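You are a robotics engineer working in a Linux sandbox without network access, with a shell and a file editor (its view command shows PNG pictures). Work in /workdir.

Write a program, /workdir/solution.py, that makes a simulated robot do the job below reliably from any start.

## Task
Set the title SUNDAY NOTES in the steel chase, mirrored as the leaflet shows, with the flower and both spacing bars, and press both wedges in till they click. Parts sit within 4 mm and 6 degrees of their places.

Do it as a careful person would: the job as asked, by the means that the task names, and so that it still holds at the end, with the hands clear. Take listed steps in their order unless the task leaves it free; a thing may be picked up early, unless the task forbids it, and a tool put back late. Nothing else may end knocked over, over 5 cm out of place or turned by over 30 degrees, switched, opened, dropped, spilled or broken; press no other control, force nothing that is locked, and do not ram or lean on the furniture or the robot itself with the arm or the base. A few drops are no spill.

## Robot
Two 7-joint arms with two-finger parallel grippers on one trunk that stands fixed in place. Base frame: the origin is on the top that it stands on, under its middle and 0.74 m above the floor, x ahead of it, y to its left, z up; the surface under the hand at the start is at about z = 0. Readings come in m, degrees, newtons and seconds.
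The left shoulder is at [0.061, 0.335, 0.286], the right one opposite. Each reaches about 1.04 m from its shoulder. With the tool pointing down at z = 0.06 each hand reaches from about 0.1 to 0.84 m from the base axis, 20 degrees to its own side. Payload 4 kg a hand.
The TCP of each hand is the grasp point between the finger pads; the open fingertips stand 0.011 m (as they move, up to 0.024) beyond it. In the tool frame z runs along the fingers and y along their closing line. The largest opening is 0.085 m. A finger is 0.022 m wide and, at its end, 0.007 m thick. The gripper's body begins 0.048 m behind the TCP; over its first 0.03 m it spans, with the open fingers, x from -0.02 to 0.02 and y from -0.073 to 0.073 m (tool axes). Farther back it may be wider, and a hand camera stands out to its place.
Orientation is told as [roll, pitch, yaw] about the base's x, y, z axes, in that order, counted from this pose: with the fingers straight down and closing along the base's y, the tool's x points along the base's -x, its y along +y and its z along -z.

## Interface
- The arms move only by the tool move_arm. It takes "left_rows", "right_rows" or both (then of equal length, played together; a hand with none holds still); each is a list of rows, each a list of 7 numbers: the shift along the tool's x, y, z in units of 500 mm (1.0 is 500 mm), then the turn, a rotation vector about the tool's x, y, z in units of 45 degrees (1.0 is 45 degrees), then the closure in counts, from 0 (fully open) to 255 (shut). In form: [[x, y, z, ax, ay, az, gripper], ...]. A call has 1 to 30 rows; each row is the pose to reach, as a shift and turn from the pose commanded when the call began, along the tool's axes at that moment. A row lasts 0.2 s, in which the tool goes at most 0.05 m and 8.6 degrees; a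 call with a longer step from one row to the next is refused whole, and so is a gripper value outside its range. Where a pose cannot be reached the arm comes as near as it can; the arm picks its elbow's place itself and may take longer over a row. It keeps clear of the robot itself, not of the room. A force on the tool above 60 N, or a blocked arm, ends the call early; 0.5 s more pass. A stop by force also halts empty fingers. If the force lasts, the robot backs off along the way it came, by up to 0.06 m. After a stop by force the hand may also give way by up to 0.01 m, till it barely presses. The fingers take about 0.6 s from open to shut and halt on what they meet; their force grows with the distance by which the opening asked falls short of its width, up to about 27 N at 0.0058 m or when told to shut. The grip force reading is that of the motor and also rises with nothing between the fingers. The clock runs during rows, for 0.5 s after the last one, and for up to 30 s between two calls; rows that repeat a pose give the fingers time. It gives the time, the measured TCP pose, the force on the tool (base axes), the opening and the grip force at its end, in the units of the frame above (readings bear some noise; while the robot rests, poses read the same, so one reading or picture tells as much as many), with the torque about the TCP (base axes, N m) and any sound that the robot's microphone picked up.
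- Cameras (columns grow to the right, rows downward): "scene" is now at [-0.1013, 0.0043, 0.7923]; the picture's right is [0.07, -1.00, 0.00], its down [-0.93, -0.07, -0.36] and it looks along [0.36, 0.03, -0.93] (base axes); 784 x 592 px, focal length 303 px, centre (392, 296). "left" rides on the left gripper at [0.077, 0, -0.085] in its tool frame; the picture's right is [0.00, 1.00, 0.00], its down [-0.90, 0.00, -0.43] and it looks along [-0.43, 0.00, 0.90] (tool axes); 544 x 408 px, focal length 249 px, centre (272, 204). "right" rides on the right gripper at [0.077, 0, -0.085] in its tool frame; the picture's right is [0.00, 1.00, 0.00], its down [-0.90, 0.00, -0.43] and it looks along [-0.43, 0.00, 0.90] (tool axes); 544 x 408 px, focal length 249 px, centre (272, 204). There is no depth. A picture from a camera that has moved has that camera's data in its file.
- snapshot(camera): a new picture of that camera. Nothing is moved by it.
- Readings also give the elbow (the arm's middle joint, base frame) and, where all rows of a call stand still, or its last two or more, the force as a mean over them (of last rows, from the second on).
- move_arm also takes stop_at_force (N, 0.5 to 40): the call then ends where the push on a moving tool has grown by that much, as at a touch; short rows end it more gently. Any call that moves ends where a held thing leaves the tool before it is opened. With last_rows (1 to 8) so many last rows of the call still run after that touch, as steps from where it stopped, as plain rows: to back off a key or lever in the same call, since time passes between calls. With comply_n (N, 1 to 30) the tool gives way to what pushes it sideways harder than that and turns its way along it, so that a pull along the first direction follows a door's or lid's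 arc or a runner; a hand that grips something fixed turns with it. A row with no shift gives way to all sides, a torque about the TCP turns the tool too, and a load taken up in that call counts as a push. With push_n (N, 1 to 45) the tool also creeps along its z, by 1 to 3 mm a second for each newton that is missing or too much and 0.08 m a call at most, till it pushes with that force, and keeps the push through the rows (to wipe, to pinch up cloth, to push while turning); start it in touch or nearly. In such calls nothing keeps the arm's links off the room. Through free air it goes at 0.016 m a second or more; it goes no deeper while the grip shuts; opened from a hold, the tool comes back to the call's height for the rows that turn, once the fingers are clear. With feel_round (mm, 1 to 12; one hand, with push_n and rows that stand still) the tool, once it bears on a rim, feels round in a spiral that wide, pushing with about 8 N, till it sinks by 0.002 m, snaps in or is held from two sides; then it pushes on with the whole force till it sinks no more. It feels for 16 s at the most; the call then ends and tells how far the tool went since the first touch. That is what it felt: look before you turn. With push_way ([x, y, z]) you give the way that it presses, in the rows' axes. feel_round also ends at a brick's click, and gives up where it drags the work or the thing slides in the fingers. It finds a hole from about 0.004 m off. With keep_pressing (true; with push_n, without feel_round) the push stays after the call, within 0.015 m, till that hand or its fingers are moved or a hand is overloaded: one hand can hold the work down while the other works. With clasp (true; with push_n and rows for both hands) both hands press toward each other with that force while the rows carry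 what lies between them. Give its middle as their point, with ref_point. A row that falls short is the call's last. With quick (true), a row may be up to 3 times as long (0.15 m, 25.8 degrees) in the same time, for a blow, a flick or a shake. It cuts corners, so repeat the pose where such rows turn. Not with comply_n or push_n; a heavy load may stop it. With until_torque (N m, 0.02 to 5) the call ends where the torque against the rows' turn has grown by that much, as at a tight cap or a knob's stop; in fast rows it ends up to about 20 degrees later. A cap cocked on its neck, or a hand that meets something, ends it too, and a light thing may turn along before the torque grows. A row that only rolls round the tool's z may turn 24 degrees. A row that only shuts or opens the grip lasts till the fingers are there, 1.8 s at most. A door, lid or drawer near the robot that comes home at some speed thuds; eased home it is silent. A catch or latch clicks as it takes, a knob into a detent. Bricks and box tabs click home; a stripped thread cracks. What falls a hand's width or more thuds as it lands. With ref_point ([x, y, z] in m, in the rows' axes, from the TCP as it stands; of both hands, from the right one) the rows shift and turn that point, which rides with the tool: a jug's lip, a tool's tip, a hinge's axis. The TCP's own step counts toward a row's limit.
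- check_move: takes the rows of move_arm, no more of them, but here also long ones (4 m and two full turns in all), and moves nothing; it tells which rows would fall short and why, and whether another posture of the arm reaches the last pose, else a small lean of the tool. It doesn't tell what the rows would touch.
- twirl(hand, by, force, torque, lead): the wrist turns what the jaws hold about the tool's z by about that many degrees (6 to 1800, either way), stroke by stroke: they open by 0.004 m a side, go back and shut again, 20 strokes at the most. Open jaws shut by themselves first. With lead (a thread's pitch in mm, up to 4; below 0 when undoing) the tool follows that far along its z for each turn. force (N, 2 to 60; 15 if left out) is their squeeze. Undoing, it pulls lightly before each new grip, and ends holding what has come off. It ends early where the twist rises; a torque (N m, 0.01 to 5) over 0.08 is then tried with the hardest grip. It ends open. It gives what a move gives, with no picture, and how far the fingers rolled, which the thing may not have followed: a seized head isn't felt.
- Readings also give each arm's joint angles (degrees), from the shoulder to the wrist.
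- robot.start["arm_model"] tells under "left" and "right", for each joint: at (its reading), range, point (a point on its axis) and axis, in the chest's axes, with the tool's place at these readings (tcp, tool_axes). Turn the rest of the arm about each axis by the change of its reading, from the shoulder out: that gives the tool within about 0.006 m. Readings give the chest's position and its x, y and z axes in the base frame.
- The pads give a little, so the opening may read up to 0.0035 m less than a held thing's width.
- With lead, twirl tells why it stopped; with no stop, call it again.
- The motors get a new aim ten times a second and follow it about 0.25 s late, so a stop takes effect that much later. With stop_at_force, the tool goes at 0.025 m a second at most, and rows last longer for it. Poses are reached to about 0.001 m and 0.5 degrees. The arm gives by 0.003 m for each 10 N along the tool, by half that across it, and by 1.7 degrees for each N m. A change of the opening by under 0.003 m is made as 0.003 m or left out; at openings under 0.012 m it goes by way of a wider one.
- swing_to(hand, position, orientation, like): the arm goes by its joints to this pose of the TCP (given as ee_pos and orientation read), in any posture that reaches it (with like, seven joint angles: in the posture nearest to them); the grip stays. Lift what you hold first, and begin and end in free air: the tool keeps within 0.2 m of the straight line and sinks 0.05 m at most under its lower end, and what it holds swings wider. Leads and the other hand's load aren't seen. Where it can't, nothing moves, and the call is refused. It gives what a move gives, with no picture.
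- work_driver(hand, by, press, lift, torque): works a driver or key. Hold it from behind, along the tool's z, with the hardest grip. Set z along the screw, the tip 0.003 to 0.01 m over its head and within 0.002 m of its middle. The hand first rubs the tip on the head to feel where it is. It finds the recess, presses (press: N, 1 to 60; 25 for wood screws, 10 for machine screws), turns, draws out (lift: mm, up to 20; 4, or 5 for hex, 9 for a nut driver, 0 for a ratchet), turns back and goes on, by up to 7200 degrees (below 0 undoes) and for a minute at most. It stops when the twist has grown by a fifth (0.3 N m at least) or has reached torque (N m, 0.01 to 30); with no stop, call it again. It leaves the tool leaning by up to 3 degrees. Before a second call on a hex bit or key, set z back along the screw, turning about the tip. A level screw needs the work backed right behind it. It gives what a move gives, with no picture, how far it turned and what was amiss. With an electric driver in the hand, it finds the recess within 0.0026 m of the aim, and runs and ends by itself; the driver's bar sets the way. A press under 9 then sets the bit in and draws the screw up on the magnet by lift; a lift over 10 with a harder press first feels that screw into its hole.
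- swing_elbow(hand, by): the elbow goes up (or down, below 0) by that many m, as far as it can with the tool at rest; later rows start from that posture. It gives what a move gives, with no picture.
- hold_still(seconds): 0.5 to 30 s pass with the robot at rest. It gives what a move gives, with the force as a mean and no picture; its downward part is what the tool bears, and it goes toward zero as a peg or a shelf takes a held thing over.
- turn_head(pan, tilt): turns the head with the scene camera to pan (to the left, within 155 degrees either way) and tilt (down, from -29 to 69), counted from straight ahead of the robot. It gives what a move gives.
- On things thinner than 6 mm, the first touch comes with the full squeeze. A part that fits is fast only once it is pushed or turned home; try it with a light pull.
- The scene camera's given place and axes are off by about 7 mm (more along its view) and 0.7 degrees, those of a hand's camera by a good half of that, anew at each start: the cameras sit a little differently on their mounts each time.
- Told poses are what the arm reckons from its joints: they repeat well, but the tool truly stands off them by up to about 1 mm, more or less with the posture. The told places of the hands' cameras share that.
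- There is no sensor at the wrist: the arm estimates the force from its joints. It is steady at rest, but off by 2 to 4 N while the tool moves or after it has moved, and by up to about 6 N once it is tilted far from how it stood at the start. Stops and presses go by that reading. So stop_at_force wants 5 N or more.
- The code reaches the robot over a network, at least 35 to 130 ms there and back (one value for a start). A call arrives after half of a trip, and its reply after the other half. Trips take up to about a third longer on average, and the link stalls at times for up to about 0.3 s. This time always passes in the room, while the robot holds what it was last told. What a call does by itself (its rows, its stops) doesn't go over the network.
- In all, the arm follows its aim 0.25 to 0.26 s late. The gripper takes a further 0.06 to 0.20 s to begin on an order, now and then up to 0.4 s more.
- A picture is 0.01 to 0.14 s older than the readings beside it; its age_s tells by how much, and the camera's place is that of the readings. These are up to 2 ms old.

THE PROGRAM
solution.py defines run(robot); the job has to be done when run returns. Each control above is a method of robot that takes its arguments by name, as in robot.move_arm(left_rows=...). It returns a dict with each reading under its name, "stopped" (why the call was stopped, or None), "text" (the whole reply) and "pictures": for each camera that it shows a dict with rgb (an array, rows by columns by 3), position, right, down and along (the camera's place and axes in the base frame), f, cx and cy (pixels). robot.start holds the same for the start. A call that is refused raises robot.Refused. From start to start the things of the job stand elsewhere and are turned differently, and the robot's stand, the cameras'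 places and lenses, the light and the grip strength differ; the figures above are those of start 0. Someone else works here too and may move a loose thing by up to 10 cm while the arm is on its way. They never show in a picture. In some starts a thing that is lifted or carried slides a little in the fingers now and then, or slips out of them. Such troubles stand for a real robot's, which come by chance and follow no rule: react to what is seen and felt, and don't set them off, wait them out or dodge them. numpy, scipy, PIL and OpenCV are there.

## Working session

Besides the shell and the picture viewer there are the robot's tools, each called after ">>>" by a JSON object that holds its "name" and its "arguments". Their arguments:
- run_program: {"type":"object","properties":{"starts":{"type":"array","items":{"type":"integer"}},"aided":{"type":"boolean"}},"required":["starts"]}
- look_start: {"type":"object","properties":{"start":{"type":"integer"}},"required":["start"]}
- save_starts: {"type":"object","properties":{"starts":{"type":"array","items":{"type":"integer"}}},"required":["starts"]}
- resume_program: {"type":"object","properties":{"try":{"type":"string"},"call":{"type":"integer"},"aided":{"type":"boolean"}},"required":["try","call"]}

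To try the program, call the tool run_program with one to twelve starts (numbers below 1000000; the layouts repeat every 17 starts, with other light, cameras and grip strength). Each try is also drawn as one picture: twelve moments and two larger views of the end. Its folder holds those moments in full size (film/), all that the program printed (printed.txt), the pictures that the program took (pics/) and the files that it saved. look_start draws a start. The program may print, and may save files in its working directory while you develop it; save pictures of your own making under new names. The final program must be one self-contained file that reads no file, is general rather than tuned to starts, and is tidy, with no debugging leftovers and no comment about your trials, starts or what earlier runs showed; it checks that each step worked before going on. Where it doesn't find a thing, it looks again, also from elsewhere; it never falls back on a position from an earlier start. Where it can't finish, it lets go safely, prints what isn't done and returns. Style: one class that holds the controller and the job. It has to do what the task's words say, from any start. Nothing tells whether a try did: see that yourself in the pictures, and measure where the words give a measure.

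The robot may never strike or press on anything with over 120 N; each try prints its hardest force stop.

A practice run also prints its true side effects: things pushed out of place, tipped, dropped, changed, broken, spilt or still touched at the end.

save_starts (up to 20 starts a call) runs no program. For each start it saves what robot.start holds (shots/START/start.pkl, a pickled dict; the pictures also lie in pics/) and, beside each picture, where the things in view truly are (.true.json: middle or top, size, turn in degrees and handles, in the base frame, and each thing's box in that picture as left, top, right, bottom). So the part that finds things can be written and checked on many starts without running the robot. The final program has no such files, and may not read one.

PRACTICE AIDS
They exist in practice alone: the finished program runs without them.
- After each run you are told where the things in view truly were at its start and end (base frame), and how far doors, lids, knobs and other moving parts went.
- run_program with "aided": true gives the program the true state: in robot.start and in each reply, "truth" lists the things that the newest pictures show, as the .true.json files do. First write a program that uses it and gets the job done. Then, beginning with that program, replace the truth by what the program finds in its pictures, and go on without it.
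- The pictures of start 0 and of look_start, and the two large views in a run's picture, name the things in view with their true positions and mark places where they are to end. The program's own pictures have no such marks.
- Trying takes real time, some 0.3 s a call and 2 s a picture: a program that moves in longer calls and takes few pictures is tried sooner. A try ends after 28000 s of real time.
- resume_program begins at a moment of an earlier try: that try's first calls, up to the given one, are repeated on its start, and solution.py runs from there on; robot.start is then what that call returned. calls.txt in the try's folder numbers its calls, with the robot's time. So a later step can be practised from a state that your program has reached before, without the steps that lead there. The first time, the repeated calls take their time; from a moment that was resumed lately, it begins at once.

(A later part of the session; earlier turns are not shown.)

View /workdir/runs/002_start1/pics/000_scene.png

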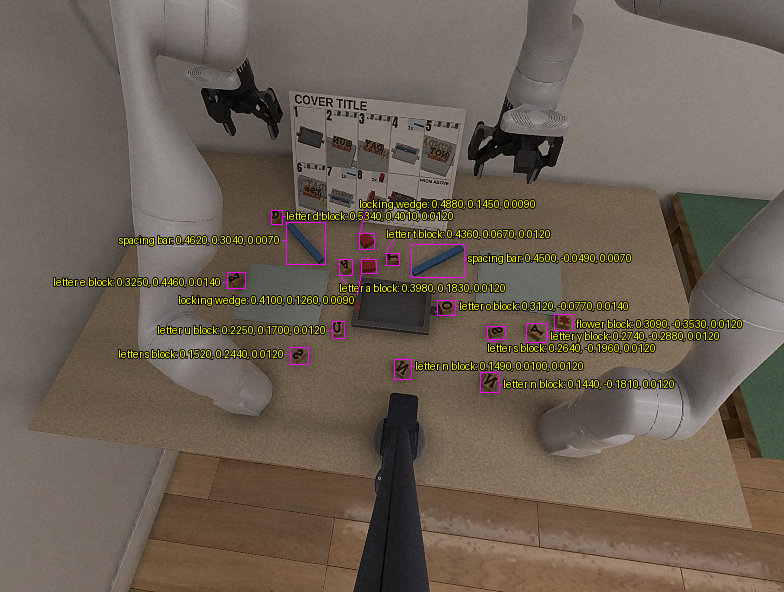

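```bash
cd /workdir; python3 -c "
import json
for s in range(17):
    names=set()
    for c in ('scene','left','right'):
        t=json.load(open(f'shots/{s}/pics/000_{c}.true.json'))
        for x in t['things']:
            if 'letter' not in x['name'] and x['name'] not in ('spacing bar','locking wedge','flower block'):
                print(s,c,x)
"

```

```text
2 scene {'name': 'leaflet', 'centre': [0.592, 0.358, 0.133], 'size': [0.42, 0.193, 0.265], 'yaw': -93.0, 'tilt': 0, 'foot_top_z': [0.0, 0.265], 'box': [360, 90, 532, 262]}
2 left {'name': 'leaflet', 'centre': [0.592, 0.358, 0.133], 'size': [0.42, 0.193, 0.265], 'yaw': -93.0, 'tilt': 0, 'foot_top_z': [0.0, 0.265], 'box': [0, 195, 353, 408]}
2 right {'name': 'leaflet', 'centre': [0.592, 0.358, 0.133], 'size': [0.42, 0.193, 0.265], 'yaw': -93.0, 'tilt': 0, 'foot_top_z': [0.0, 0.265], 'box': [308, 202, 544, 408]}
3 scene {'name': 'leaflet', 'centre': [0.641, -0.077, 0.133], 'size': [0.42, 0.193, 0.265], 'yaw': -86.0, 'tilt': 0, 'foot_top_z': [0.0, 0.265], 'box': [282, 32, 468, 202]}
3 left {'name': 'leaflet', 'centre': [0.641, -0.077, 0.133], 'size': [0.42, 0.193, 0.265], 'yaw': -86.0, 'tilt': 0, 'foot_top_z': [0.0, 0.265], 'box': [0, 199, 337, 408]}
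3 right {'name': 'leaflet', 'centre': [0.641, -0.077, 0.133], 'size': [0.42, 0.193, 0.265], 'yaw': -86.0, 'tilt': 0, 'foot_top_z': [0.0, 0.265], 'box': [271, 185, 544, 408]}
6 scene {'name': 'leaflet', 'centre': [0.609, 0.116, 0.133], 'size': [0.42, 0.193, 0.265], 'yaw': -103.0, 'tilt': 0, 'foot_top_z': [0.0, 0.265], 'box': [321, 106, 492, 263]}
6 left {'name': 'leaflet', 'centre': [0.609, 0.116, 0.133], 'size': [0.42, 0.193, 0.265], 'yaw': -103.0, 'tilt': 0, 'foot_top_z': [0.0, 0.265], 'box': [0, 199, 189, 408]}
6 right {'name': 'leaflet', 'centre': [0.609, 0.116, 0.133], 'size': [0.42, 0.193, 0.265], 'yaw': -103.0, 'tilt': 0, 'foot_top_z': [0.0, 0.265], 'box': [128, 207, 461, 408]}
11 scene {'name': 'type board', 'centre': [0.255, 0.425, 0.003], 'size': [0.21, 0.16, 0.005], 'yaw': -90.0, 'tilt': 0, 'foot_top_z': [0.0, 0.005], 'box': [269, 218, 352, 287]}
11 left {'name': 'type board', 'centre': [0.255, 0.425, 0.003], 'size': [0.21, 0.16, 0.005], 'yaw': -90.0, 'tilt': 0, 'foot_top_z': [0.0, 0.005], 'box': [104, 0, 272, 103]}
11 right {'name': 'type board', 'centre': [0.255, 0.425, 0.003], 'size': [0.21, 0.16, 0.005], 'yaw': -90.0, 'tilt': 0, 'foot_top_z': [0.0, 0.005], 'box': [466, 0, 544, 108]}
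13 scene {'name': 'type board', 'centre': [0.305, -0.125, 0.003], 'size': [0.21, 0.16, 0.005], 'yaw': -90.0, 'tilt': 0, 'foot_top_z': [0.0, 0.005], 'box': [426, 274, 500, 333]}
13 left {'name': 'type board', 'centre': [0.305, -0.125, 0.003], 'size': [0.21, 0.16, 0.005], 'yaw': -90.0, 'tilt': 0, 'foot_top_z': [0.0, 0.005], 'box': [0, 1, 119, 126]}
13 right {'name': 'type board', 'centre': [0.305, -0.125, 0.003], 'size': [0.21, 0.16, 0.005], 'yaw': -90.0, 'tilt': 0, 'foot_top_z': [0.0, 0.005], 'box': [200, 0, 380, 106]}
16 scene {'name': 'leaflet', 'centre': [0.641, 0.149, 0.133], 'size': [0.42, 0.193, 0.265], 'yaw': -89.0, 'tilt': 0, 'foot_top_z': [0.0, 0.265], 'box': [312, 92, 486, 233]}
16 left {'name': 'leaflet', 'centre': [0.641, 0.149, 0.133], 'size': [0.42, 0.193, 0.265], 'yaw': -89.0, 'tilt': 0, 'foot_top_z': [0.0, 0.265], 'box': [0, 196, 172, 408]}
16 right {'name': 'leaflet', 'centre': [0.641, 0.149, 0.133], 'size': [0.42, 0.193, 0.265], 'yaw': -89.0, 'tilt': 0, 'foot_top_z': [0.0, 0.265], 'box': [201, 252, 529, 408]}
```

```bash
cd /workdir; cat > dev/base.py <<'E'
import numpy as np, cv2, os, pickle, time
from scipy.spatial.transform import Rotation as Rot
R0=np.diag([-1.,1,-1])
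def rpy(o): return Rot.from_euler('xyz',o,degrees=True).as_matrix()@R0
def to_rpy(R): return Rot.from_matrix(R@R0).as_euler('xyz',degrees=True)
class B:
    def __init__(s,robot):
        s.r=robot; s.st=robot.start; s.grip={'left':0,'right':0}
    def pose(s,h): return np.array(s.st[h+'_ee_pos']), rpy(s.st[h+'_orientation'])
    def rows(s,h,p,R,g,step=0.045,ang=8.0):
        p0,Ra=s.pose(h)
        d=Ra.T@(np.array(p)-p0); rv=Rot.from_matrix(Ra.T@R).as_rotvec(degrees=True)
        n=int(max(1,np.ceil(np.linalg.norm(d)/step),np.ceil(np.linalg.norm(rv)/ang)))
        return [list(map(float,list(d*(i+1)/n/0.5)+list(rv*(i+1)/n/45)))+[g] for i in range(n)]
    def go(s,h,p,R=None,g=None,step=0.045,hold=0,**kw):
        if R is None: R=s.pose(h)[1]
        if g is None: g=s.grip[h]
        s.grip[h]=g
        while True:
            rows=s.rows(h,p,R,g,step)
            last=len(rows)+hold<=30
            if last: rows=rows+[rows[-1]]*hold
            s.st=s.r.move_arm(**{h+'_rows':rows[:30]},**kw)
            if s.st['stopped']: print('STOP',s.st['stopped'])
            if last or s.st['stopped']: break
        return s.st
    def snap(s,c):
        r=s.r.snapshot(camera=c); return r['pictures'][c]
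E
cat dev/base.py > solution.py; cat >> solution.py <<'E'
def run(robot):
    b=B(robot)
    print(os.getcwd(), os.listdir('.'), os.path.exists('/workdir/dev/base.py'), os.cpu_count())
    h='right'
    t=time.time()
    b.go(h,[0.35,0.0,0.30],rpy([0,-37,0]))
    print(b.st['text'], b.st.keys(), list(b.st['pictures'].keys()), time.time()-t)
    n=np.array([-np.cos(np.radians(27)),0,np.sin(np.radians(27))]); up=np.array([np.sin(np.radians(27)),0,np.cos(np.radians(27))])
    R=rpy([0,-37.5,0])
    for s in (0.19,0.075):
        ys=(0.149-0.168,0.149-0.084,0.149,0.149+0.084,0.149+0.168)
        for y in (ys if s>0.1 else ys[::-1]):
            c=np.array([0.545,y,0])+up*s+n*0.165 + up*0.02
            p=c-R@np.array([0.077,0,-0.085])
            b.go(h,p,R)
            t=time.time()
            b.snap(h)
            print(time.time()-t, b.pose(h)[0], p)
    b.go(h,[0.35,0.1,0.25],rpy([0,0,0]))
    for p,o in (([0.36,0.14,0.12],[0,25,0]),([0.34,0.14,0.07],[0,0,0]),([0.30,0.17,0.07],[0,0,90]),([0.30,0.11,0.07],[0,0,-90])):
        b.go(h,p,rpy(o)); b.snap(h)
    b.go(h,[0.35,0.0,0.30],rpy([0,0,0]))
    print(b.st.get('truth'))
E
```

```text
(no output)
```

>>> {"name": "run_program", "arguments": {"starts": [16], "aided": true}}

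```text
start 16: the program ran to its end; ended at 33 s after 31 calls; force stops 0; side effects: none; picture: runs/003_start16/film.png
truly, at the start (base frame, m): letter s block middle [0.402, -0.26, 0.012], turned -78.0 degrees; letter u block middle [0.373, 0.348, 0.017], turned -49.0 degrees; letter n block middle [0.48, -0.253, 0.012], turned -48.0 degrees; letter d block middle [0.184, 0.243, 0.012], turned -2.0 degrees; letter a block middle [0.155, 0.305, 0.012], turned -126.0 degrees; letter y block middle [0.402, -0.014, 0.012], turned 11.0 degrees; spacing bar middle [0.509, 0.433, 0.007], turned 90.0 degrees; letter n block middle [0.335, 0.511, 0.017], turned -102.0 degrees; letter o block middle [0.462, 0.093, 0.012], turned 14.0 degrees; letter t block middle [0.3, 0.177, 0.016], turned -21.0 degrees; letter e block middle [0.402, 0.149, 0.012], turned -7.0 degrees; flower block middle [0.144, -0.005, 0.017], turned -55.0 degrees; spacing bar middle [0.509, -0.144, 0.007], turned -7.0 degrees; locking wedge middle [0.47, 0.168, 0.009], turned 146.0 degrees; locking wedge middle [0.466, 0.278, 0.009], turned -15.0 degrees; leaflet middle [0.641, 0.149, 0.133], turned -89.0 degrees
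truly, at the end (base frame, m): letter s block middle [0.402, -0.26, 0.012], turned -78.0 degrees; letter u block middle [0.373, 0.348, 0.017], turned -49.0 degrees; letter n block middle [0.48, -0.253, 0.012], turned -48.0 degrees; letter d block middle [0.184, 0.243, 0.012], turned -2.0 degrees; letter a block middle [0.155, 0.305, 0.012], turned -126.0 degrees; letter y block middle [0.402, -0.014, 0.012], turned 11.0 degrees; spacing bar middle [0.509, 0.433, 0.007], turned 90.0 degrees; letter n block middle [0.335, 0.511, 0.017], turned -102.0 degrees; letter o block middle [0.462, 0.093, 0.012], turned 14.0 degrees; letter t block middle [0.3, 0.177, 0.016], turned -21.0 degrees; letter e block middle [0.402, 0.149, 0.012], turned -7.0 degrees; flower block middle [0.144, -0.005, 0.017], turned -55.0 degrees; spacing bar middle [0.509, -0.144, 0.007], turned -7.0 degrees; locking wedge middle [0.47, 0.168, 0.009], turned 146.0 degrees; locking wedge middle [0.466, 0.278, 0.009], turned -15.0 degrees; type board middle [0.19, -0.107, 0.003], turned -94.0 degrees
5394595 0.149      0.13899365]
0.2915337085723877 [0.5538 0.0642 0.1392] [0.55394595 0.065      0.13899365]
0.21346139907836914 [ 0.5539 -0.018   0.1388] [ 0.55394595 -0.019       0.13899365]
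[{'name': 'letter s block', 'centre': [0.402, -0.26, 0.012], 'size': [0.019, 0.032, 0.023], 'yaw': -78.0, 'tilt': 0, 'foot_top_z': [0.0, 0.023]}, {'name': 'letter u block', 'centre': [0.373, 0.348, 0.017], 'size': [0.023, 0.032, 0.023], 'yaw': -49.0, 'tilt': 0, 'foot_top_z': [0.005, 0.028]}, {'name': 'letter n block', 'centre': [0.48, -0.253, 0.012], 'size': [0.025, 0.032, 0.023], 'yaw': -48.0, 'tilt': 0, 'foot_top_z': [0.0, 0.023]}, {'name': 'letter d block', 'centre': [0.184, 0.243, 0.012], 'size': [0.022, 0.032, 0.023], 'yaw': -2.0, 'tilt': 0, 'foot_top_z': [0.0, 0.023]}, {'name': 'letter a block', 'centre': [0.155, 0.305, 0.012], 'size': [0.023, 0.032, 0.023], 'yaw': -126.0, 'tilt': 0, 'foot_top_z': [0.0, 0.023]}, {'name': 'letter y block', 'centre': [0.402, -0.014, 0.012], 'size': [0.023, 0.032, 0.023], 'yaw': 11.0, 'tilt': 0, 'foot_top_z': [0.0, 0.023]}, {'name': 'spacing bar', 'centre': [0.509, 0.433, 0.007], 'size': [0.153, 0.018, 0.014], 'yaw': 90.0, 'tilt': 0, 'foot_top_z': [0.0, 0.014]}, {'name': 'letter n block', 'centre': [0.335, 0.511, 0.017], 'size': [0.025, 0.032, 0.023], 'yaw': -102.0, 'tilt': 0, 'foot_top_z': [0.005, 0.028]}, {'name': 'letter o block', 'centre': [0.462, 0.093, 0.012], 'size': [0.023, 0.032, 0.023], 'yaw': 14.0, 'tilt': 0, 'foot_top_z': [0.0, 0.023]}, {'name': 'letter t block', 'centre': [0.3, 0.177, 0.016], 'size': [0.022, 0.032, 0.023], 'yaw': -21.0, 'tilt': 0, 'foot_top_z': [0.004, 0.027]}, {'name': 'letter e block', 'centre': [0.402, 0.149, 0.012], 'size': [0.02, 0.032, 0.023], 'yaw': -7.0, 'tilt': 0, 'foot_top_z': [0.0, 0.023]}, {'name': 'flower block', 'centre': [0.144, -0.005, 0.017], 'size': [0.026, 0.032, 0.023], 'yaw': -55.0, 'tilt': 0, 'foot_top_z': [0.005, 0.028]}, {'name': 'spacing bar', 'centre': [0.509, -0.144, 0.007], 'size':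 [0.153, 0.018, 0.014], 'yaw': -7.0, 'tilt': 0, 'foot_top_z': [0.0, 0.014]}, {'name': 'locking wedge', 'centre': [0.47, 0.168, 0.009], 'size': [0.018, 0.03, 0.034], 'yaw': 146.0, 'tilt': 90, 'foot_top_z': [0.0, 0.018]}, {'name': 'locking wedge', 'centre': [0.466, 0.278, 0.009], 'size': [0.018, 0.03, 0.034], 'yaw': -15.0, 'tilt': 90, 'foot_top_z': [0.0, 0.018]}, {'name': 'type board', 'centre': [0.19, -0.107, 0.003], 'size': [0.21, 0.16, 0.005], 'yaw': -94.0, 'tilt': 0, 'foot_top_z': [0.0, 0.005]}]
```

```bash
cd /workdir/runs/003_start16; ls . pics film; cut -c1-300 printed.txt | head -50; cat calls.txt
```

```text
.:
calls.txt
film
film.png
pics
printed.txt
solution.py

film:
00_0s.png
01_6s.png
02_6s.png
03_11s.png
04_11s.png
05_16s.png
06_16s.png
07_22s.png
08_22s.png
09_30s.png
10_30s.png
11_33s.png

pics:
000_left.json
000_left.png
000_right.json
000_right.png
000_scene.json
000_scene.png
003_right.json
003_right.png
005_right.json
005_right.png
008_right.json
008_right.png
010_right.json
010_right.png
012_right.json
012_right.png
014_right.json
014_right.png
017_right.json
017_right.png
019_right.json
019_right.png
022_right.json
022_right.png
024_right.json
024_right.png
027_right.json
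027_right.png
030_right.json
030_right.png
032_right.json
032_right.png
035_right.json
035_right.png
/workdir/runs/003_start16 ['.link', 'solution.py', 'printed.txt', 'pics'] True 2
time_s: 1.6
left_ee_pos: [0.4368, 0.5542, 0.3209]
left_orientation: [0.0, -0.1, -0.1]
left_force: [0.2, 0.0, -0.1]
left_torque: [0.01, 0.02, 0.0]
left_grip_width: 0.0852
left_gripper_force: 0.1
left_joint angles: [-10.3, 18.7, 29.4, 83.2, -9.2, 80.5, -140.0]
left_elbow: [0.1939, 0.3611, 0.683]
right_ee_pos: [0.3498, -0.0, 0.3001]
right_orientation: [0.4, -36.9, -0.4]
right_force: [2.3, 0.7, -2.9]
right_torque: [-0.22, 0.08, -0.09]
right_grip_width: 0.0852
right_gripper_force: 0.0
right_joint angles: [81.5, 9.5, 10.7, 109.7, 41.3, 55.2, 86.0]
right_elbow: [0.0759, -0.261, 0.7012]
right joints allow a turn about the tool's z of: [270.0, -90.0]
chest position: [-0.0001, -0.0001, 0.2859]
chest axes: [[1.0, 0.0, 0.0], [0.0, 1.0, 0.0], [0.0, 0.0, 1.0]]
head pan, tilt: [11.4, 62.1] dict_keys(['stopped', 'text', 'time_s', 'left_ee_pos', 'left_orientation', 'left_force', 'left_torque', 'left_grip_width', 'left_gripper_force', 'left_joint angles', 'left_elbow', 'right_ee_pos', 'right_orientation', 'right_force', 'right_torque', 'right_grip_width', 'ri
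0.2982950210571289 [ 0.607  -0.0187  0.2422] [ 0.60615486 -0.019       0.2414594 ]
0.22458958625793457 [0.6057 0.0655 0.2409] [0.60615486 0.065      0.2414594 ]
0.29705238342285156 [0.6064 0.1487 0.2414] [0.60615486 0.149      0.2414594 ]
0.22529053688049316 [0.605  0.2327 0.2425] [0.60615486 0.233      0.2414594 ]
0.22101712226867676 [0.605  0.2841 0.242 ] [0.60615486 0.317      0.2414594 ]
0.23936700820922852 [0.5542 0.3165 0.1402] [0.55394595 0.317      0.13899365]
0.2321929931640625 [0.5541 0.234  0.1383] [0.55394595 0.233      0.13899365]
0.21644067764282227 [0.5533 0.1481 0.1385] [0.55394595 0.149      0.13899365]
0.2915337085723877 [0.5538 0.0642 0.1392] [0.55394595 0.065      0.13899365]
0.21346139907836914 [ 0.5539 -0.018   0.1388] [ 0.55394595 -0.019       0.13899365]
[{'name': 'letter s block', 'centre': [0.402, -0.26, 0.012], 'size': [0.019, 0.032, 0.023], 'yaw': -78.0, 'tilt': 0, 'foot_top_z': [0.0, 0.023]}, {'name': 'letter u block', 'centre': [0.373, 0.348, 0.017], 'size': [0.023, 0.032, 0.023], 'yaw': -49.0, 'tilt': 0, 'foot_top_z': [0.005, 0.028]}, {'name'
1 1.6 s move_arm
2 3.4 s move_arm
3 3.5 s snapshot
4 4.4 s move_arm
5 4.5 s snapshot
6 5.5 s move_arm
7 5.6 s snapshot
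8 6.7 s move_arm
9 6.7 s snapshot
10 9.0 s move_arm
11 9.1 s snapshot
12 10.5 s move_arm
13 10.6 s snapshot
14 12.7 s move_arm
15 12.8 s snapshot
16 14.5 s move_arm
17 14.6 s snapshot
18 15.9 s move_arm
19 16.0 s snapshot
20 17.0 s move_arm
21 17.1 s snapshot
22 18.9 s move_arm
23 20.3 s move_arm
24 20.4 s snapshot
25 21.9 s move_arm
26 22.1 s snapshot
27 25.1 s move_arm
28 25.1 s snapshot
29 30.3 s move_arm
30 30.4 s snapshot
31 33.4 s move_arm
```

View /workdir/runs/003_start16/film.png

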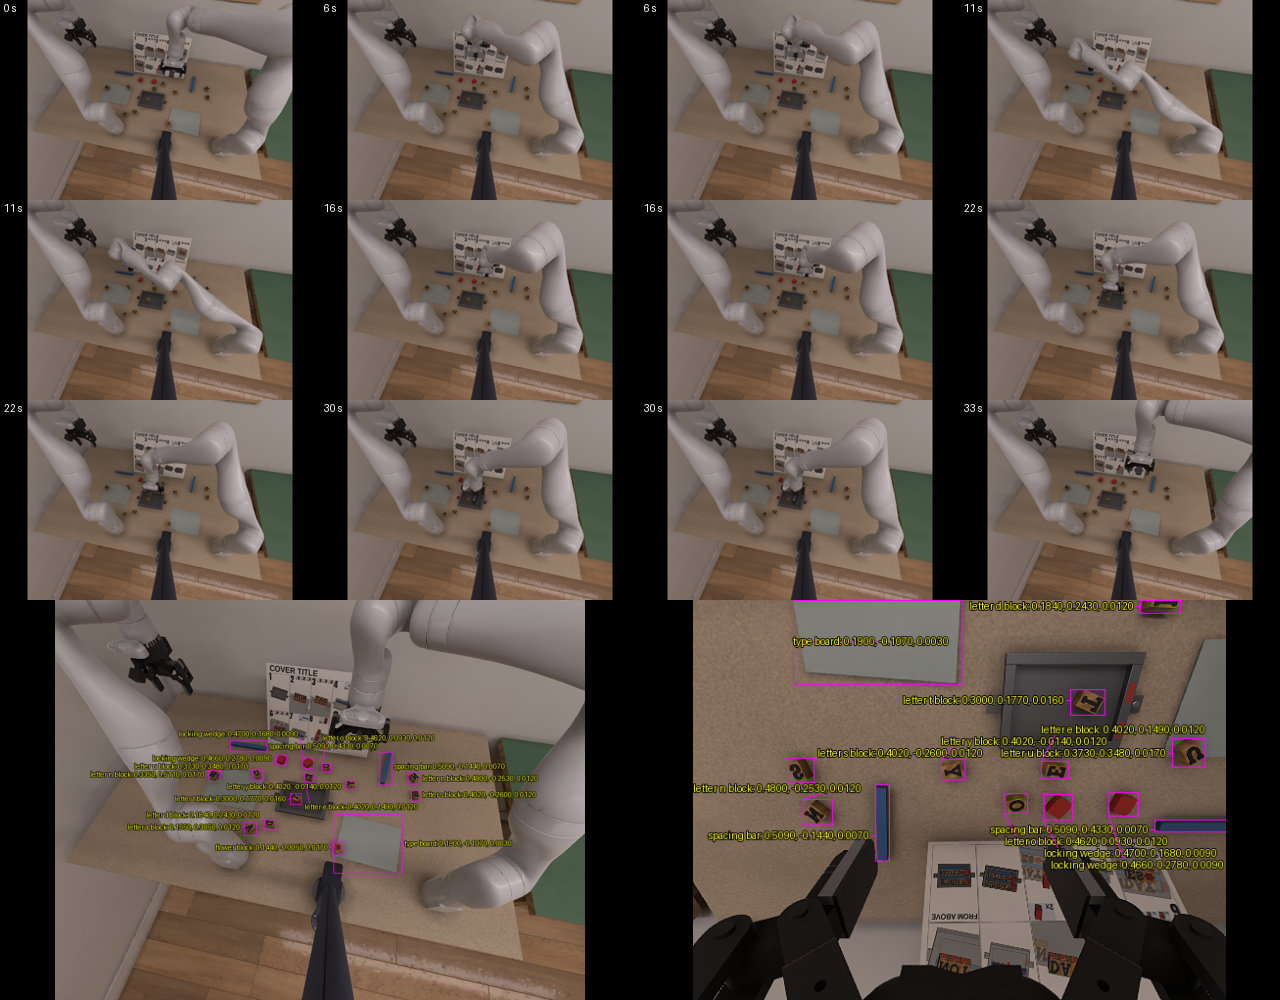

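```bash
cd /workdir; cat > dev/mont.py <<'E'
import sys, numpy as np, cv2
# mont.py out cols scale rot files...
out=sys.argv[1]; cols=int(sys.argv[2]); sc=float(sys.argv[3]); rot=int(sys.argv[4])
ims=[]
for f in sys.argv[5:]:
    im=cv2.imread(f)
    if rot: im=im[::-1,::-1].copy()
    im=cv2.resize(im,None,fx=sc,fy=sc,interpolation=cv2.INTER_CUBIC if sc>1 else cv2.INTER_AREA)
    cv2.putText(im,f.split('/')[-1],(3,14),0,0.45,(0,255,255),1)
    ims.append(im)
H=max(i.shape[0] for i in ims); W=max(i.shape[1] for i in ims)
ims=[cv2.copyMakeBorder(i,0,H-i.shape[0],0,W-i.shape[1],0) for i in ims]
while len(ims)%cols: ims.append(np.zeros_like(ims[0]))
cv2.imwrite(out,np.vstack([np.hstack(ims[i:i+cols]) for i in range(0,len(ims),cols)]))
E
P=runs/003_start16/pics
python3 dev/mont.py dev/m1.png 2 1.7 1 $P/012_right.png $P/010_right.png $P/008_right.png $P/005_right.png
python3 dev/mont.py dev/m2.png 2 1.7 1 $P/017_right.png $P/019_right.png $P/022_right.png $P/024_right.png
python3 dev/mont.py dev/m3.png 2 1.7 1 $P/027_right.png $P/030_right.png $P/032_right.png $P/035_right.png
```

```text
(no output)
```

View /workdir/dev/m1.png

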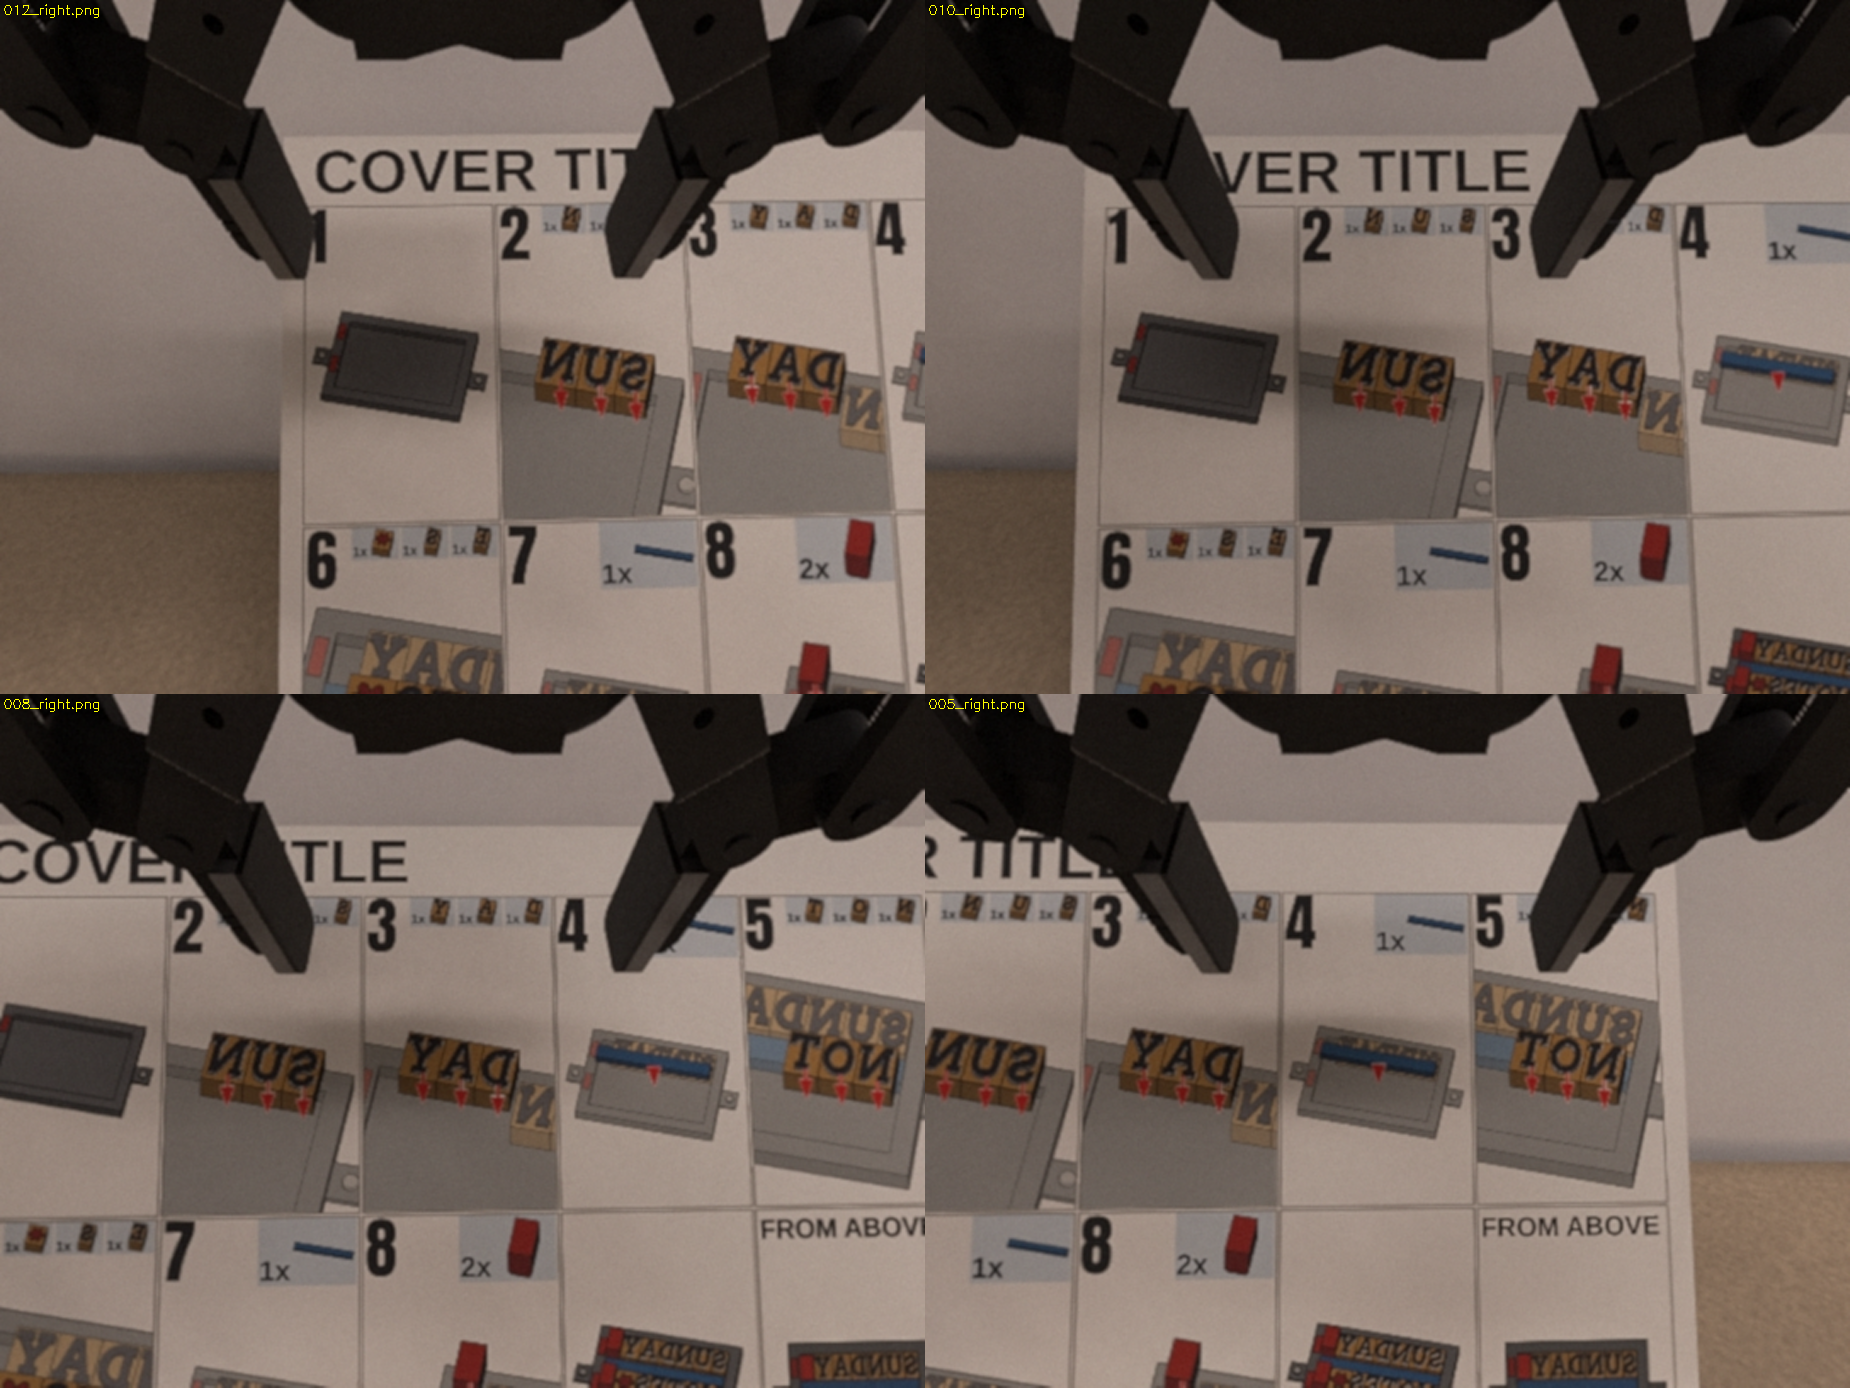

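View /workdir/dev/m2.png

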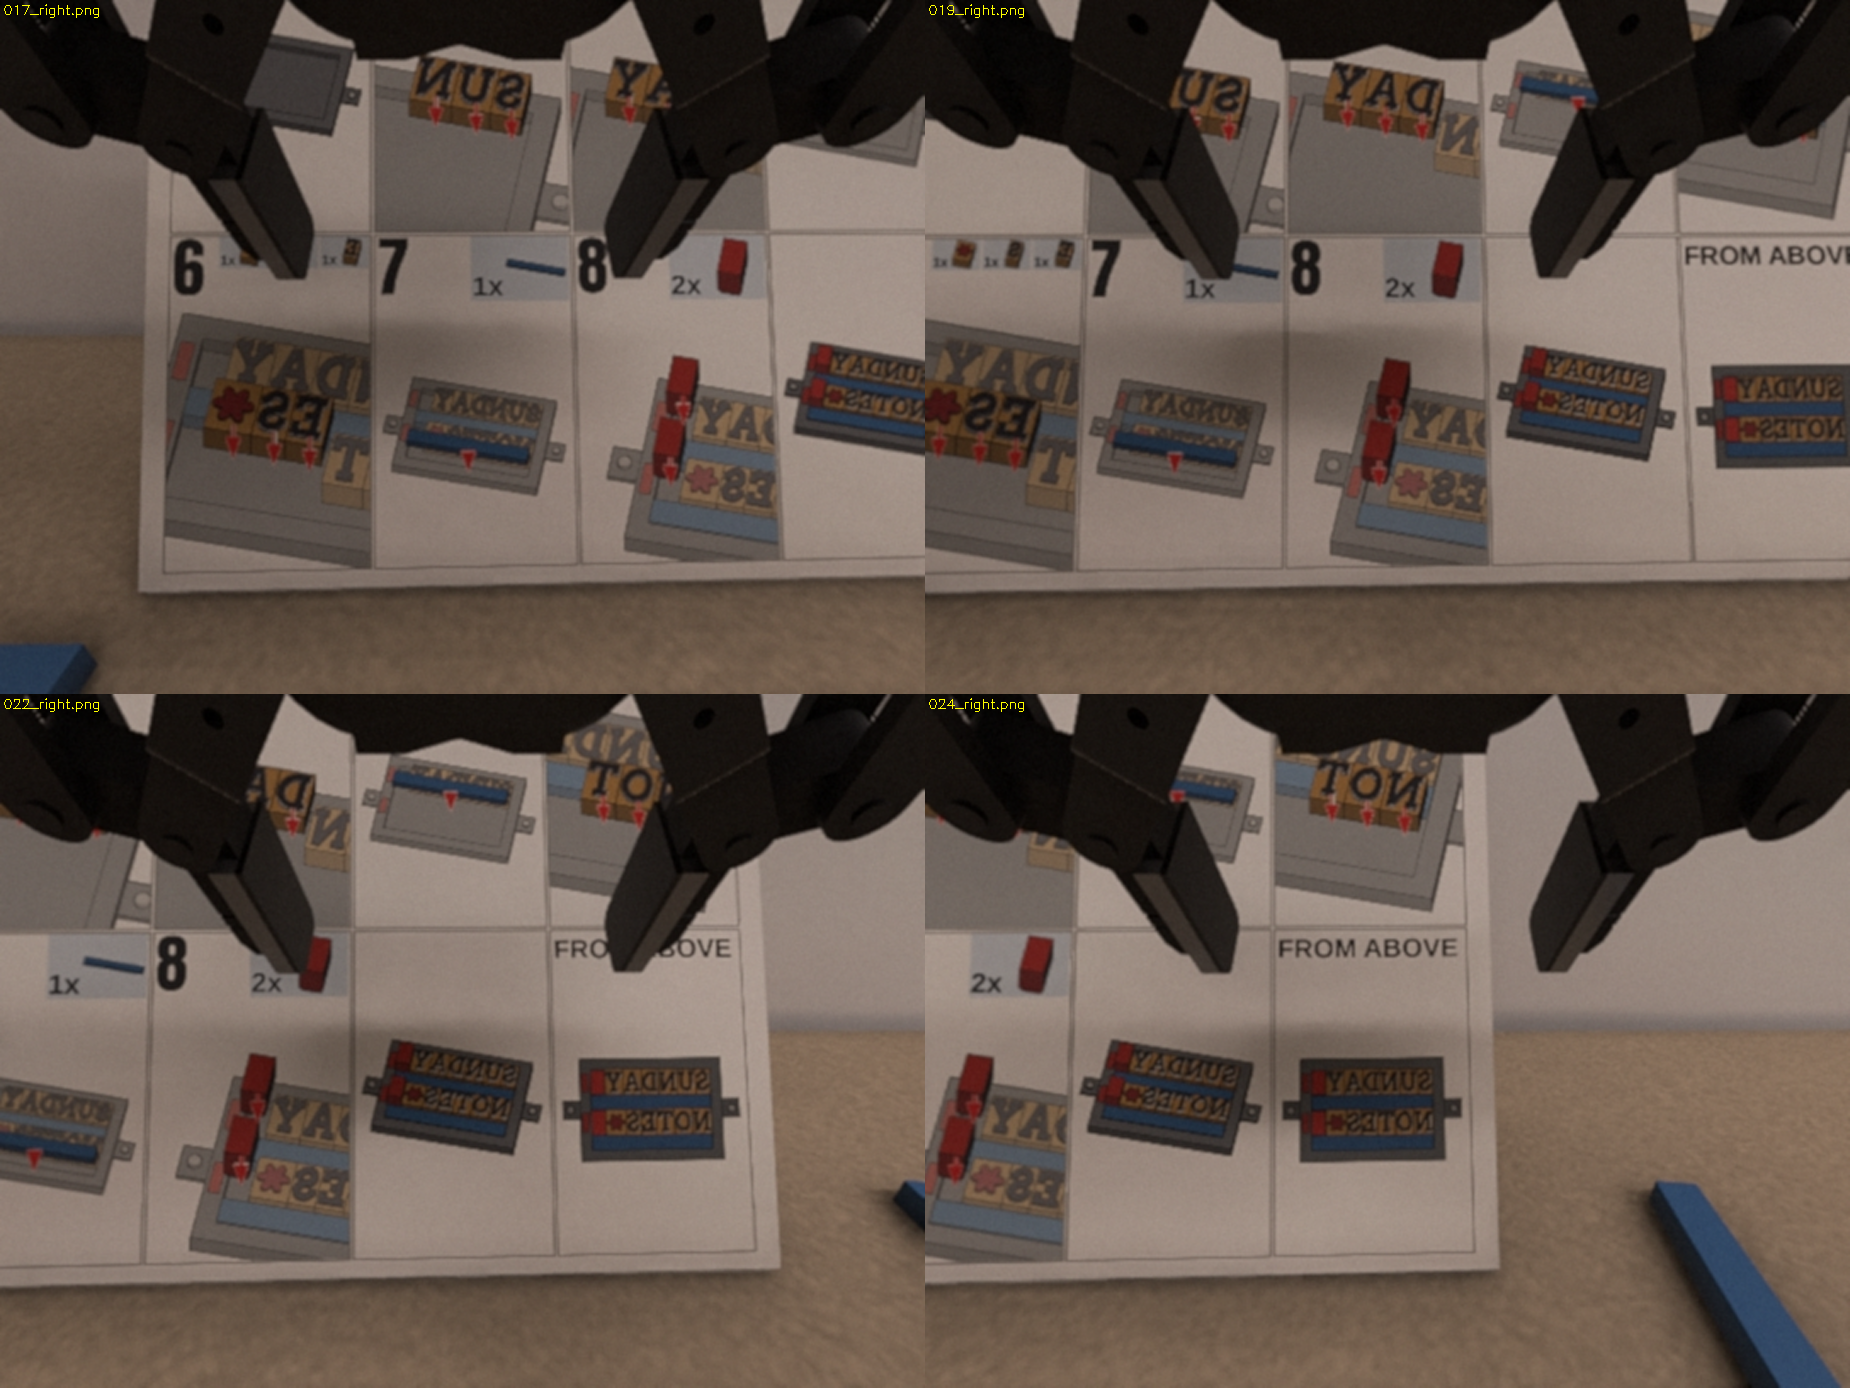

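View /workdir/dev/m3.png

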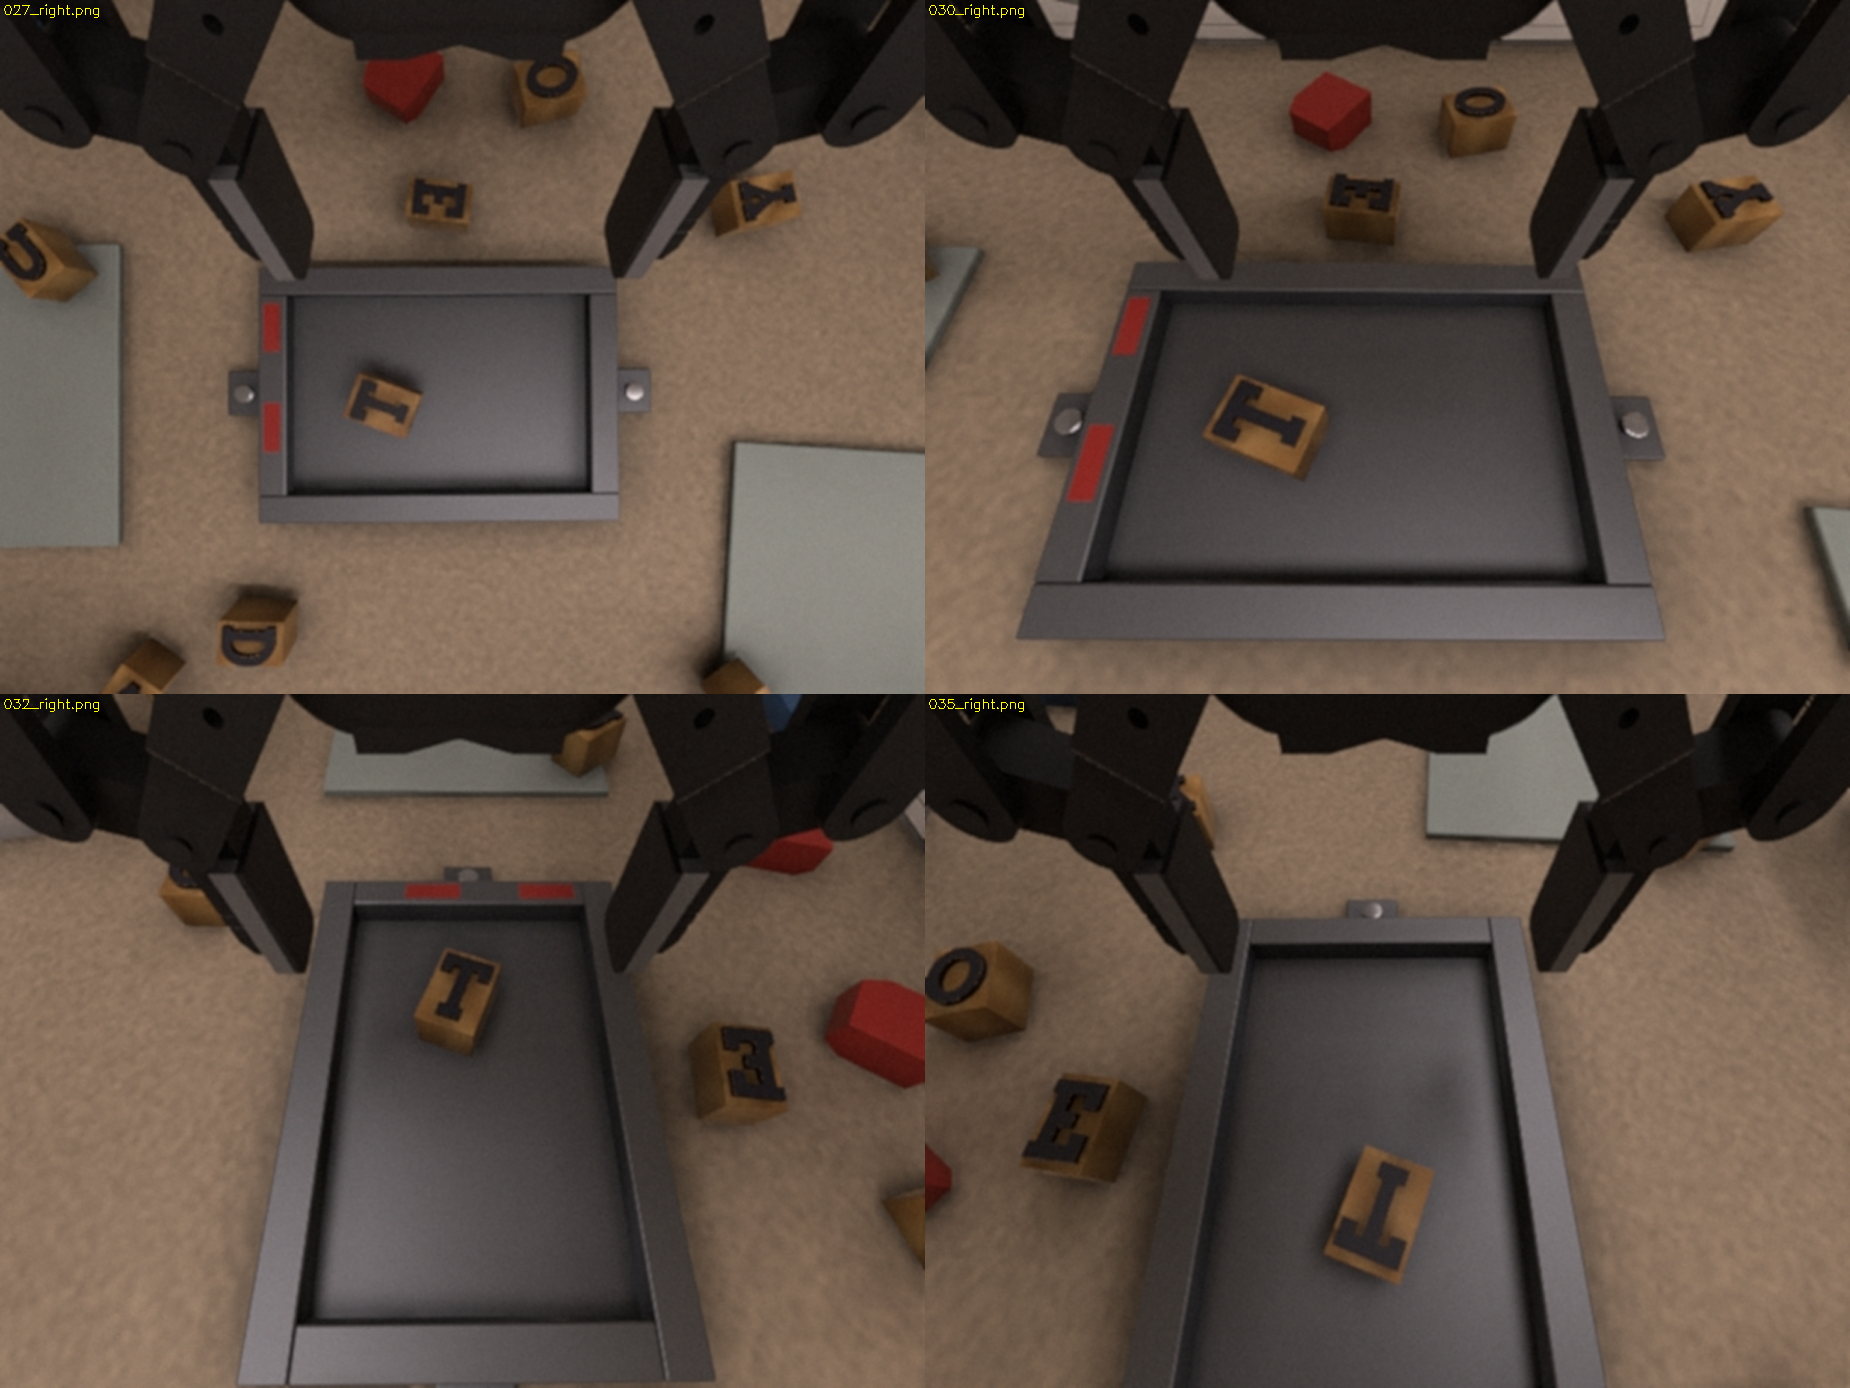

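```bash
cd /workdir; cat dev/base.py > solution.py; cat >> solution.py <<'E'
import json
CAM=np.array([0.077,0,-0.085]); ALONG=np.array([-0.4305,0,0.9026])
def run(robot):
    b=B(robot); log=[]
    T=json.load(open('/workdir/shots/10/pics/000_scene.true.json'))['things']
    def view(h,pt,dist,yaw,pitch,tag,roll=0):
        R=Rot.from_euler('z',yaw,degrees=True).as_matrix()@rpy([roll,pitch,0])
        p=np.array(pt)-R@ALONG*dist-R@CAM
        b.go(h,p,R,hold=1); pic=b.snap(h)
        log.append(dict(tag=tag,h=h,pic=pic,pose=b.pose(h),q=b.st[h+'_joint angles'],w=b.st[h+'_grip_width']))
        print(tag,h,np.round(b.pose(h)[0]-p,4),b.st[h+'_joint angles'])
    b.go('left',[0.3,0.55,0.3],rpy([0,0,0]))
    b.go('right',[0.3,-0.1,0.25],rpy([0,0,0]))
    C=[0.325,0.0,0.01]
    h='right'
    for yaw,pitch,d in ((0,25,0.2),(0,0,0.2),(45,10,0.2),(90,0,0.19),(120,20,0.22),(60,-15,0.19),(0,-25,0.19),(-45,10,0.2),(-90,0,0.19),(-120,20,0.22),(-60,-10,0.19)):
        view(h,C,d,yaw,pitch,'chase')
    for t in T:
        if t['centre'][1]<0.09 and 'bar' not in t['name']:
            view(h,t['centre'],0.165,0,20,t['name'])
            if 'wedge' in t['name']:
                for yaw,pitch in ((-18,-30),(-63,-20),(-108,-10),(27,-20),(72,-20),(0,0)): view(h,t['centre'],0.165,yaw,pitch,t['name'])
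            if 'flower' in t['name'] or ' s ' in t['name']:
                view(h,t['centre'],0.165,40,10,t['name'])
    view(h,[0.32,-0.26,0],0.2,0,0,'fingers')
    for g in (60,120,150,170,200,255,0):
        b.go(h,b.pose(h)[0],g=g,hold=3); pic=b.snap(h)
        log.append(dict(tag='fingers%d'%g,h=h,pic=pic,pose=b.pose(h),w=b.st[h+'_grip_width'])); print(g,b.st[h+'_grip_width'],b.st[h+'_gripper_force'],b.pose(h)[0])
    b.go('right',[0.3,-0.5,0.3],rpy([0,0,0]))
    h='left'
    for t in T:
        if t['centre'][1]>=0.09 and 'bar' not in t['name']:
            view(h,t['centre'],0.165,0,20,t['name'])
    for yaw,pitch,d in ((0,25,0.2),(45,10,0.2),(90,0,0.19),(0,-25,0.19),(-45,10,0.2),(-90,0,0.19)):
        view(h,C,d,yaw,pitch,'chase')
    b.go(h,[0.3,0.2,0.3],rpy([0,0,0]))
    b.go(h,[0.3,0.1,0.3],rpy([0,0,-130]))
    view(h,[0.03,0,0.1],0.45,-150,-15,'mast')
    view(h,[0.03,0,0.3],0.45,-150,-50,'mast')
    pickle.dump(log,open('log.pkl','wb'))
E
python3 - <<'E'
import pickle,numpy as np
d=pickle.load(open('/workdir/shots/10/start.pkl','rb'))['pictures']['scene']
def bp(u,v,z):
    r=d['along']+d['right']*(u-d['cx'])/d['f']+d['down']*(v-d['cy'])/d['f']
    return d['position']+r*(z-d['position'][2])/r[2]
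print(bp(889-584+100,645-370+30,0.01))
E
```

```text
[0.29656505 0.00555965 0.01      ]
```

```bash
cd /workdir; sed -i 's/C=\[0.325,0.0,0.01\]/C=[0.297,0.005,0.01]/' solution.py
```

```text
(no output)
```

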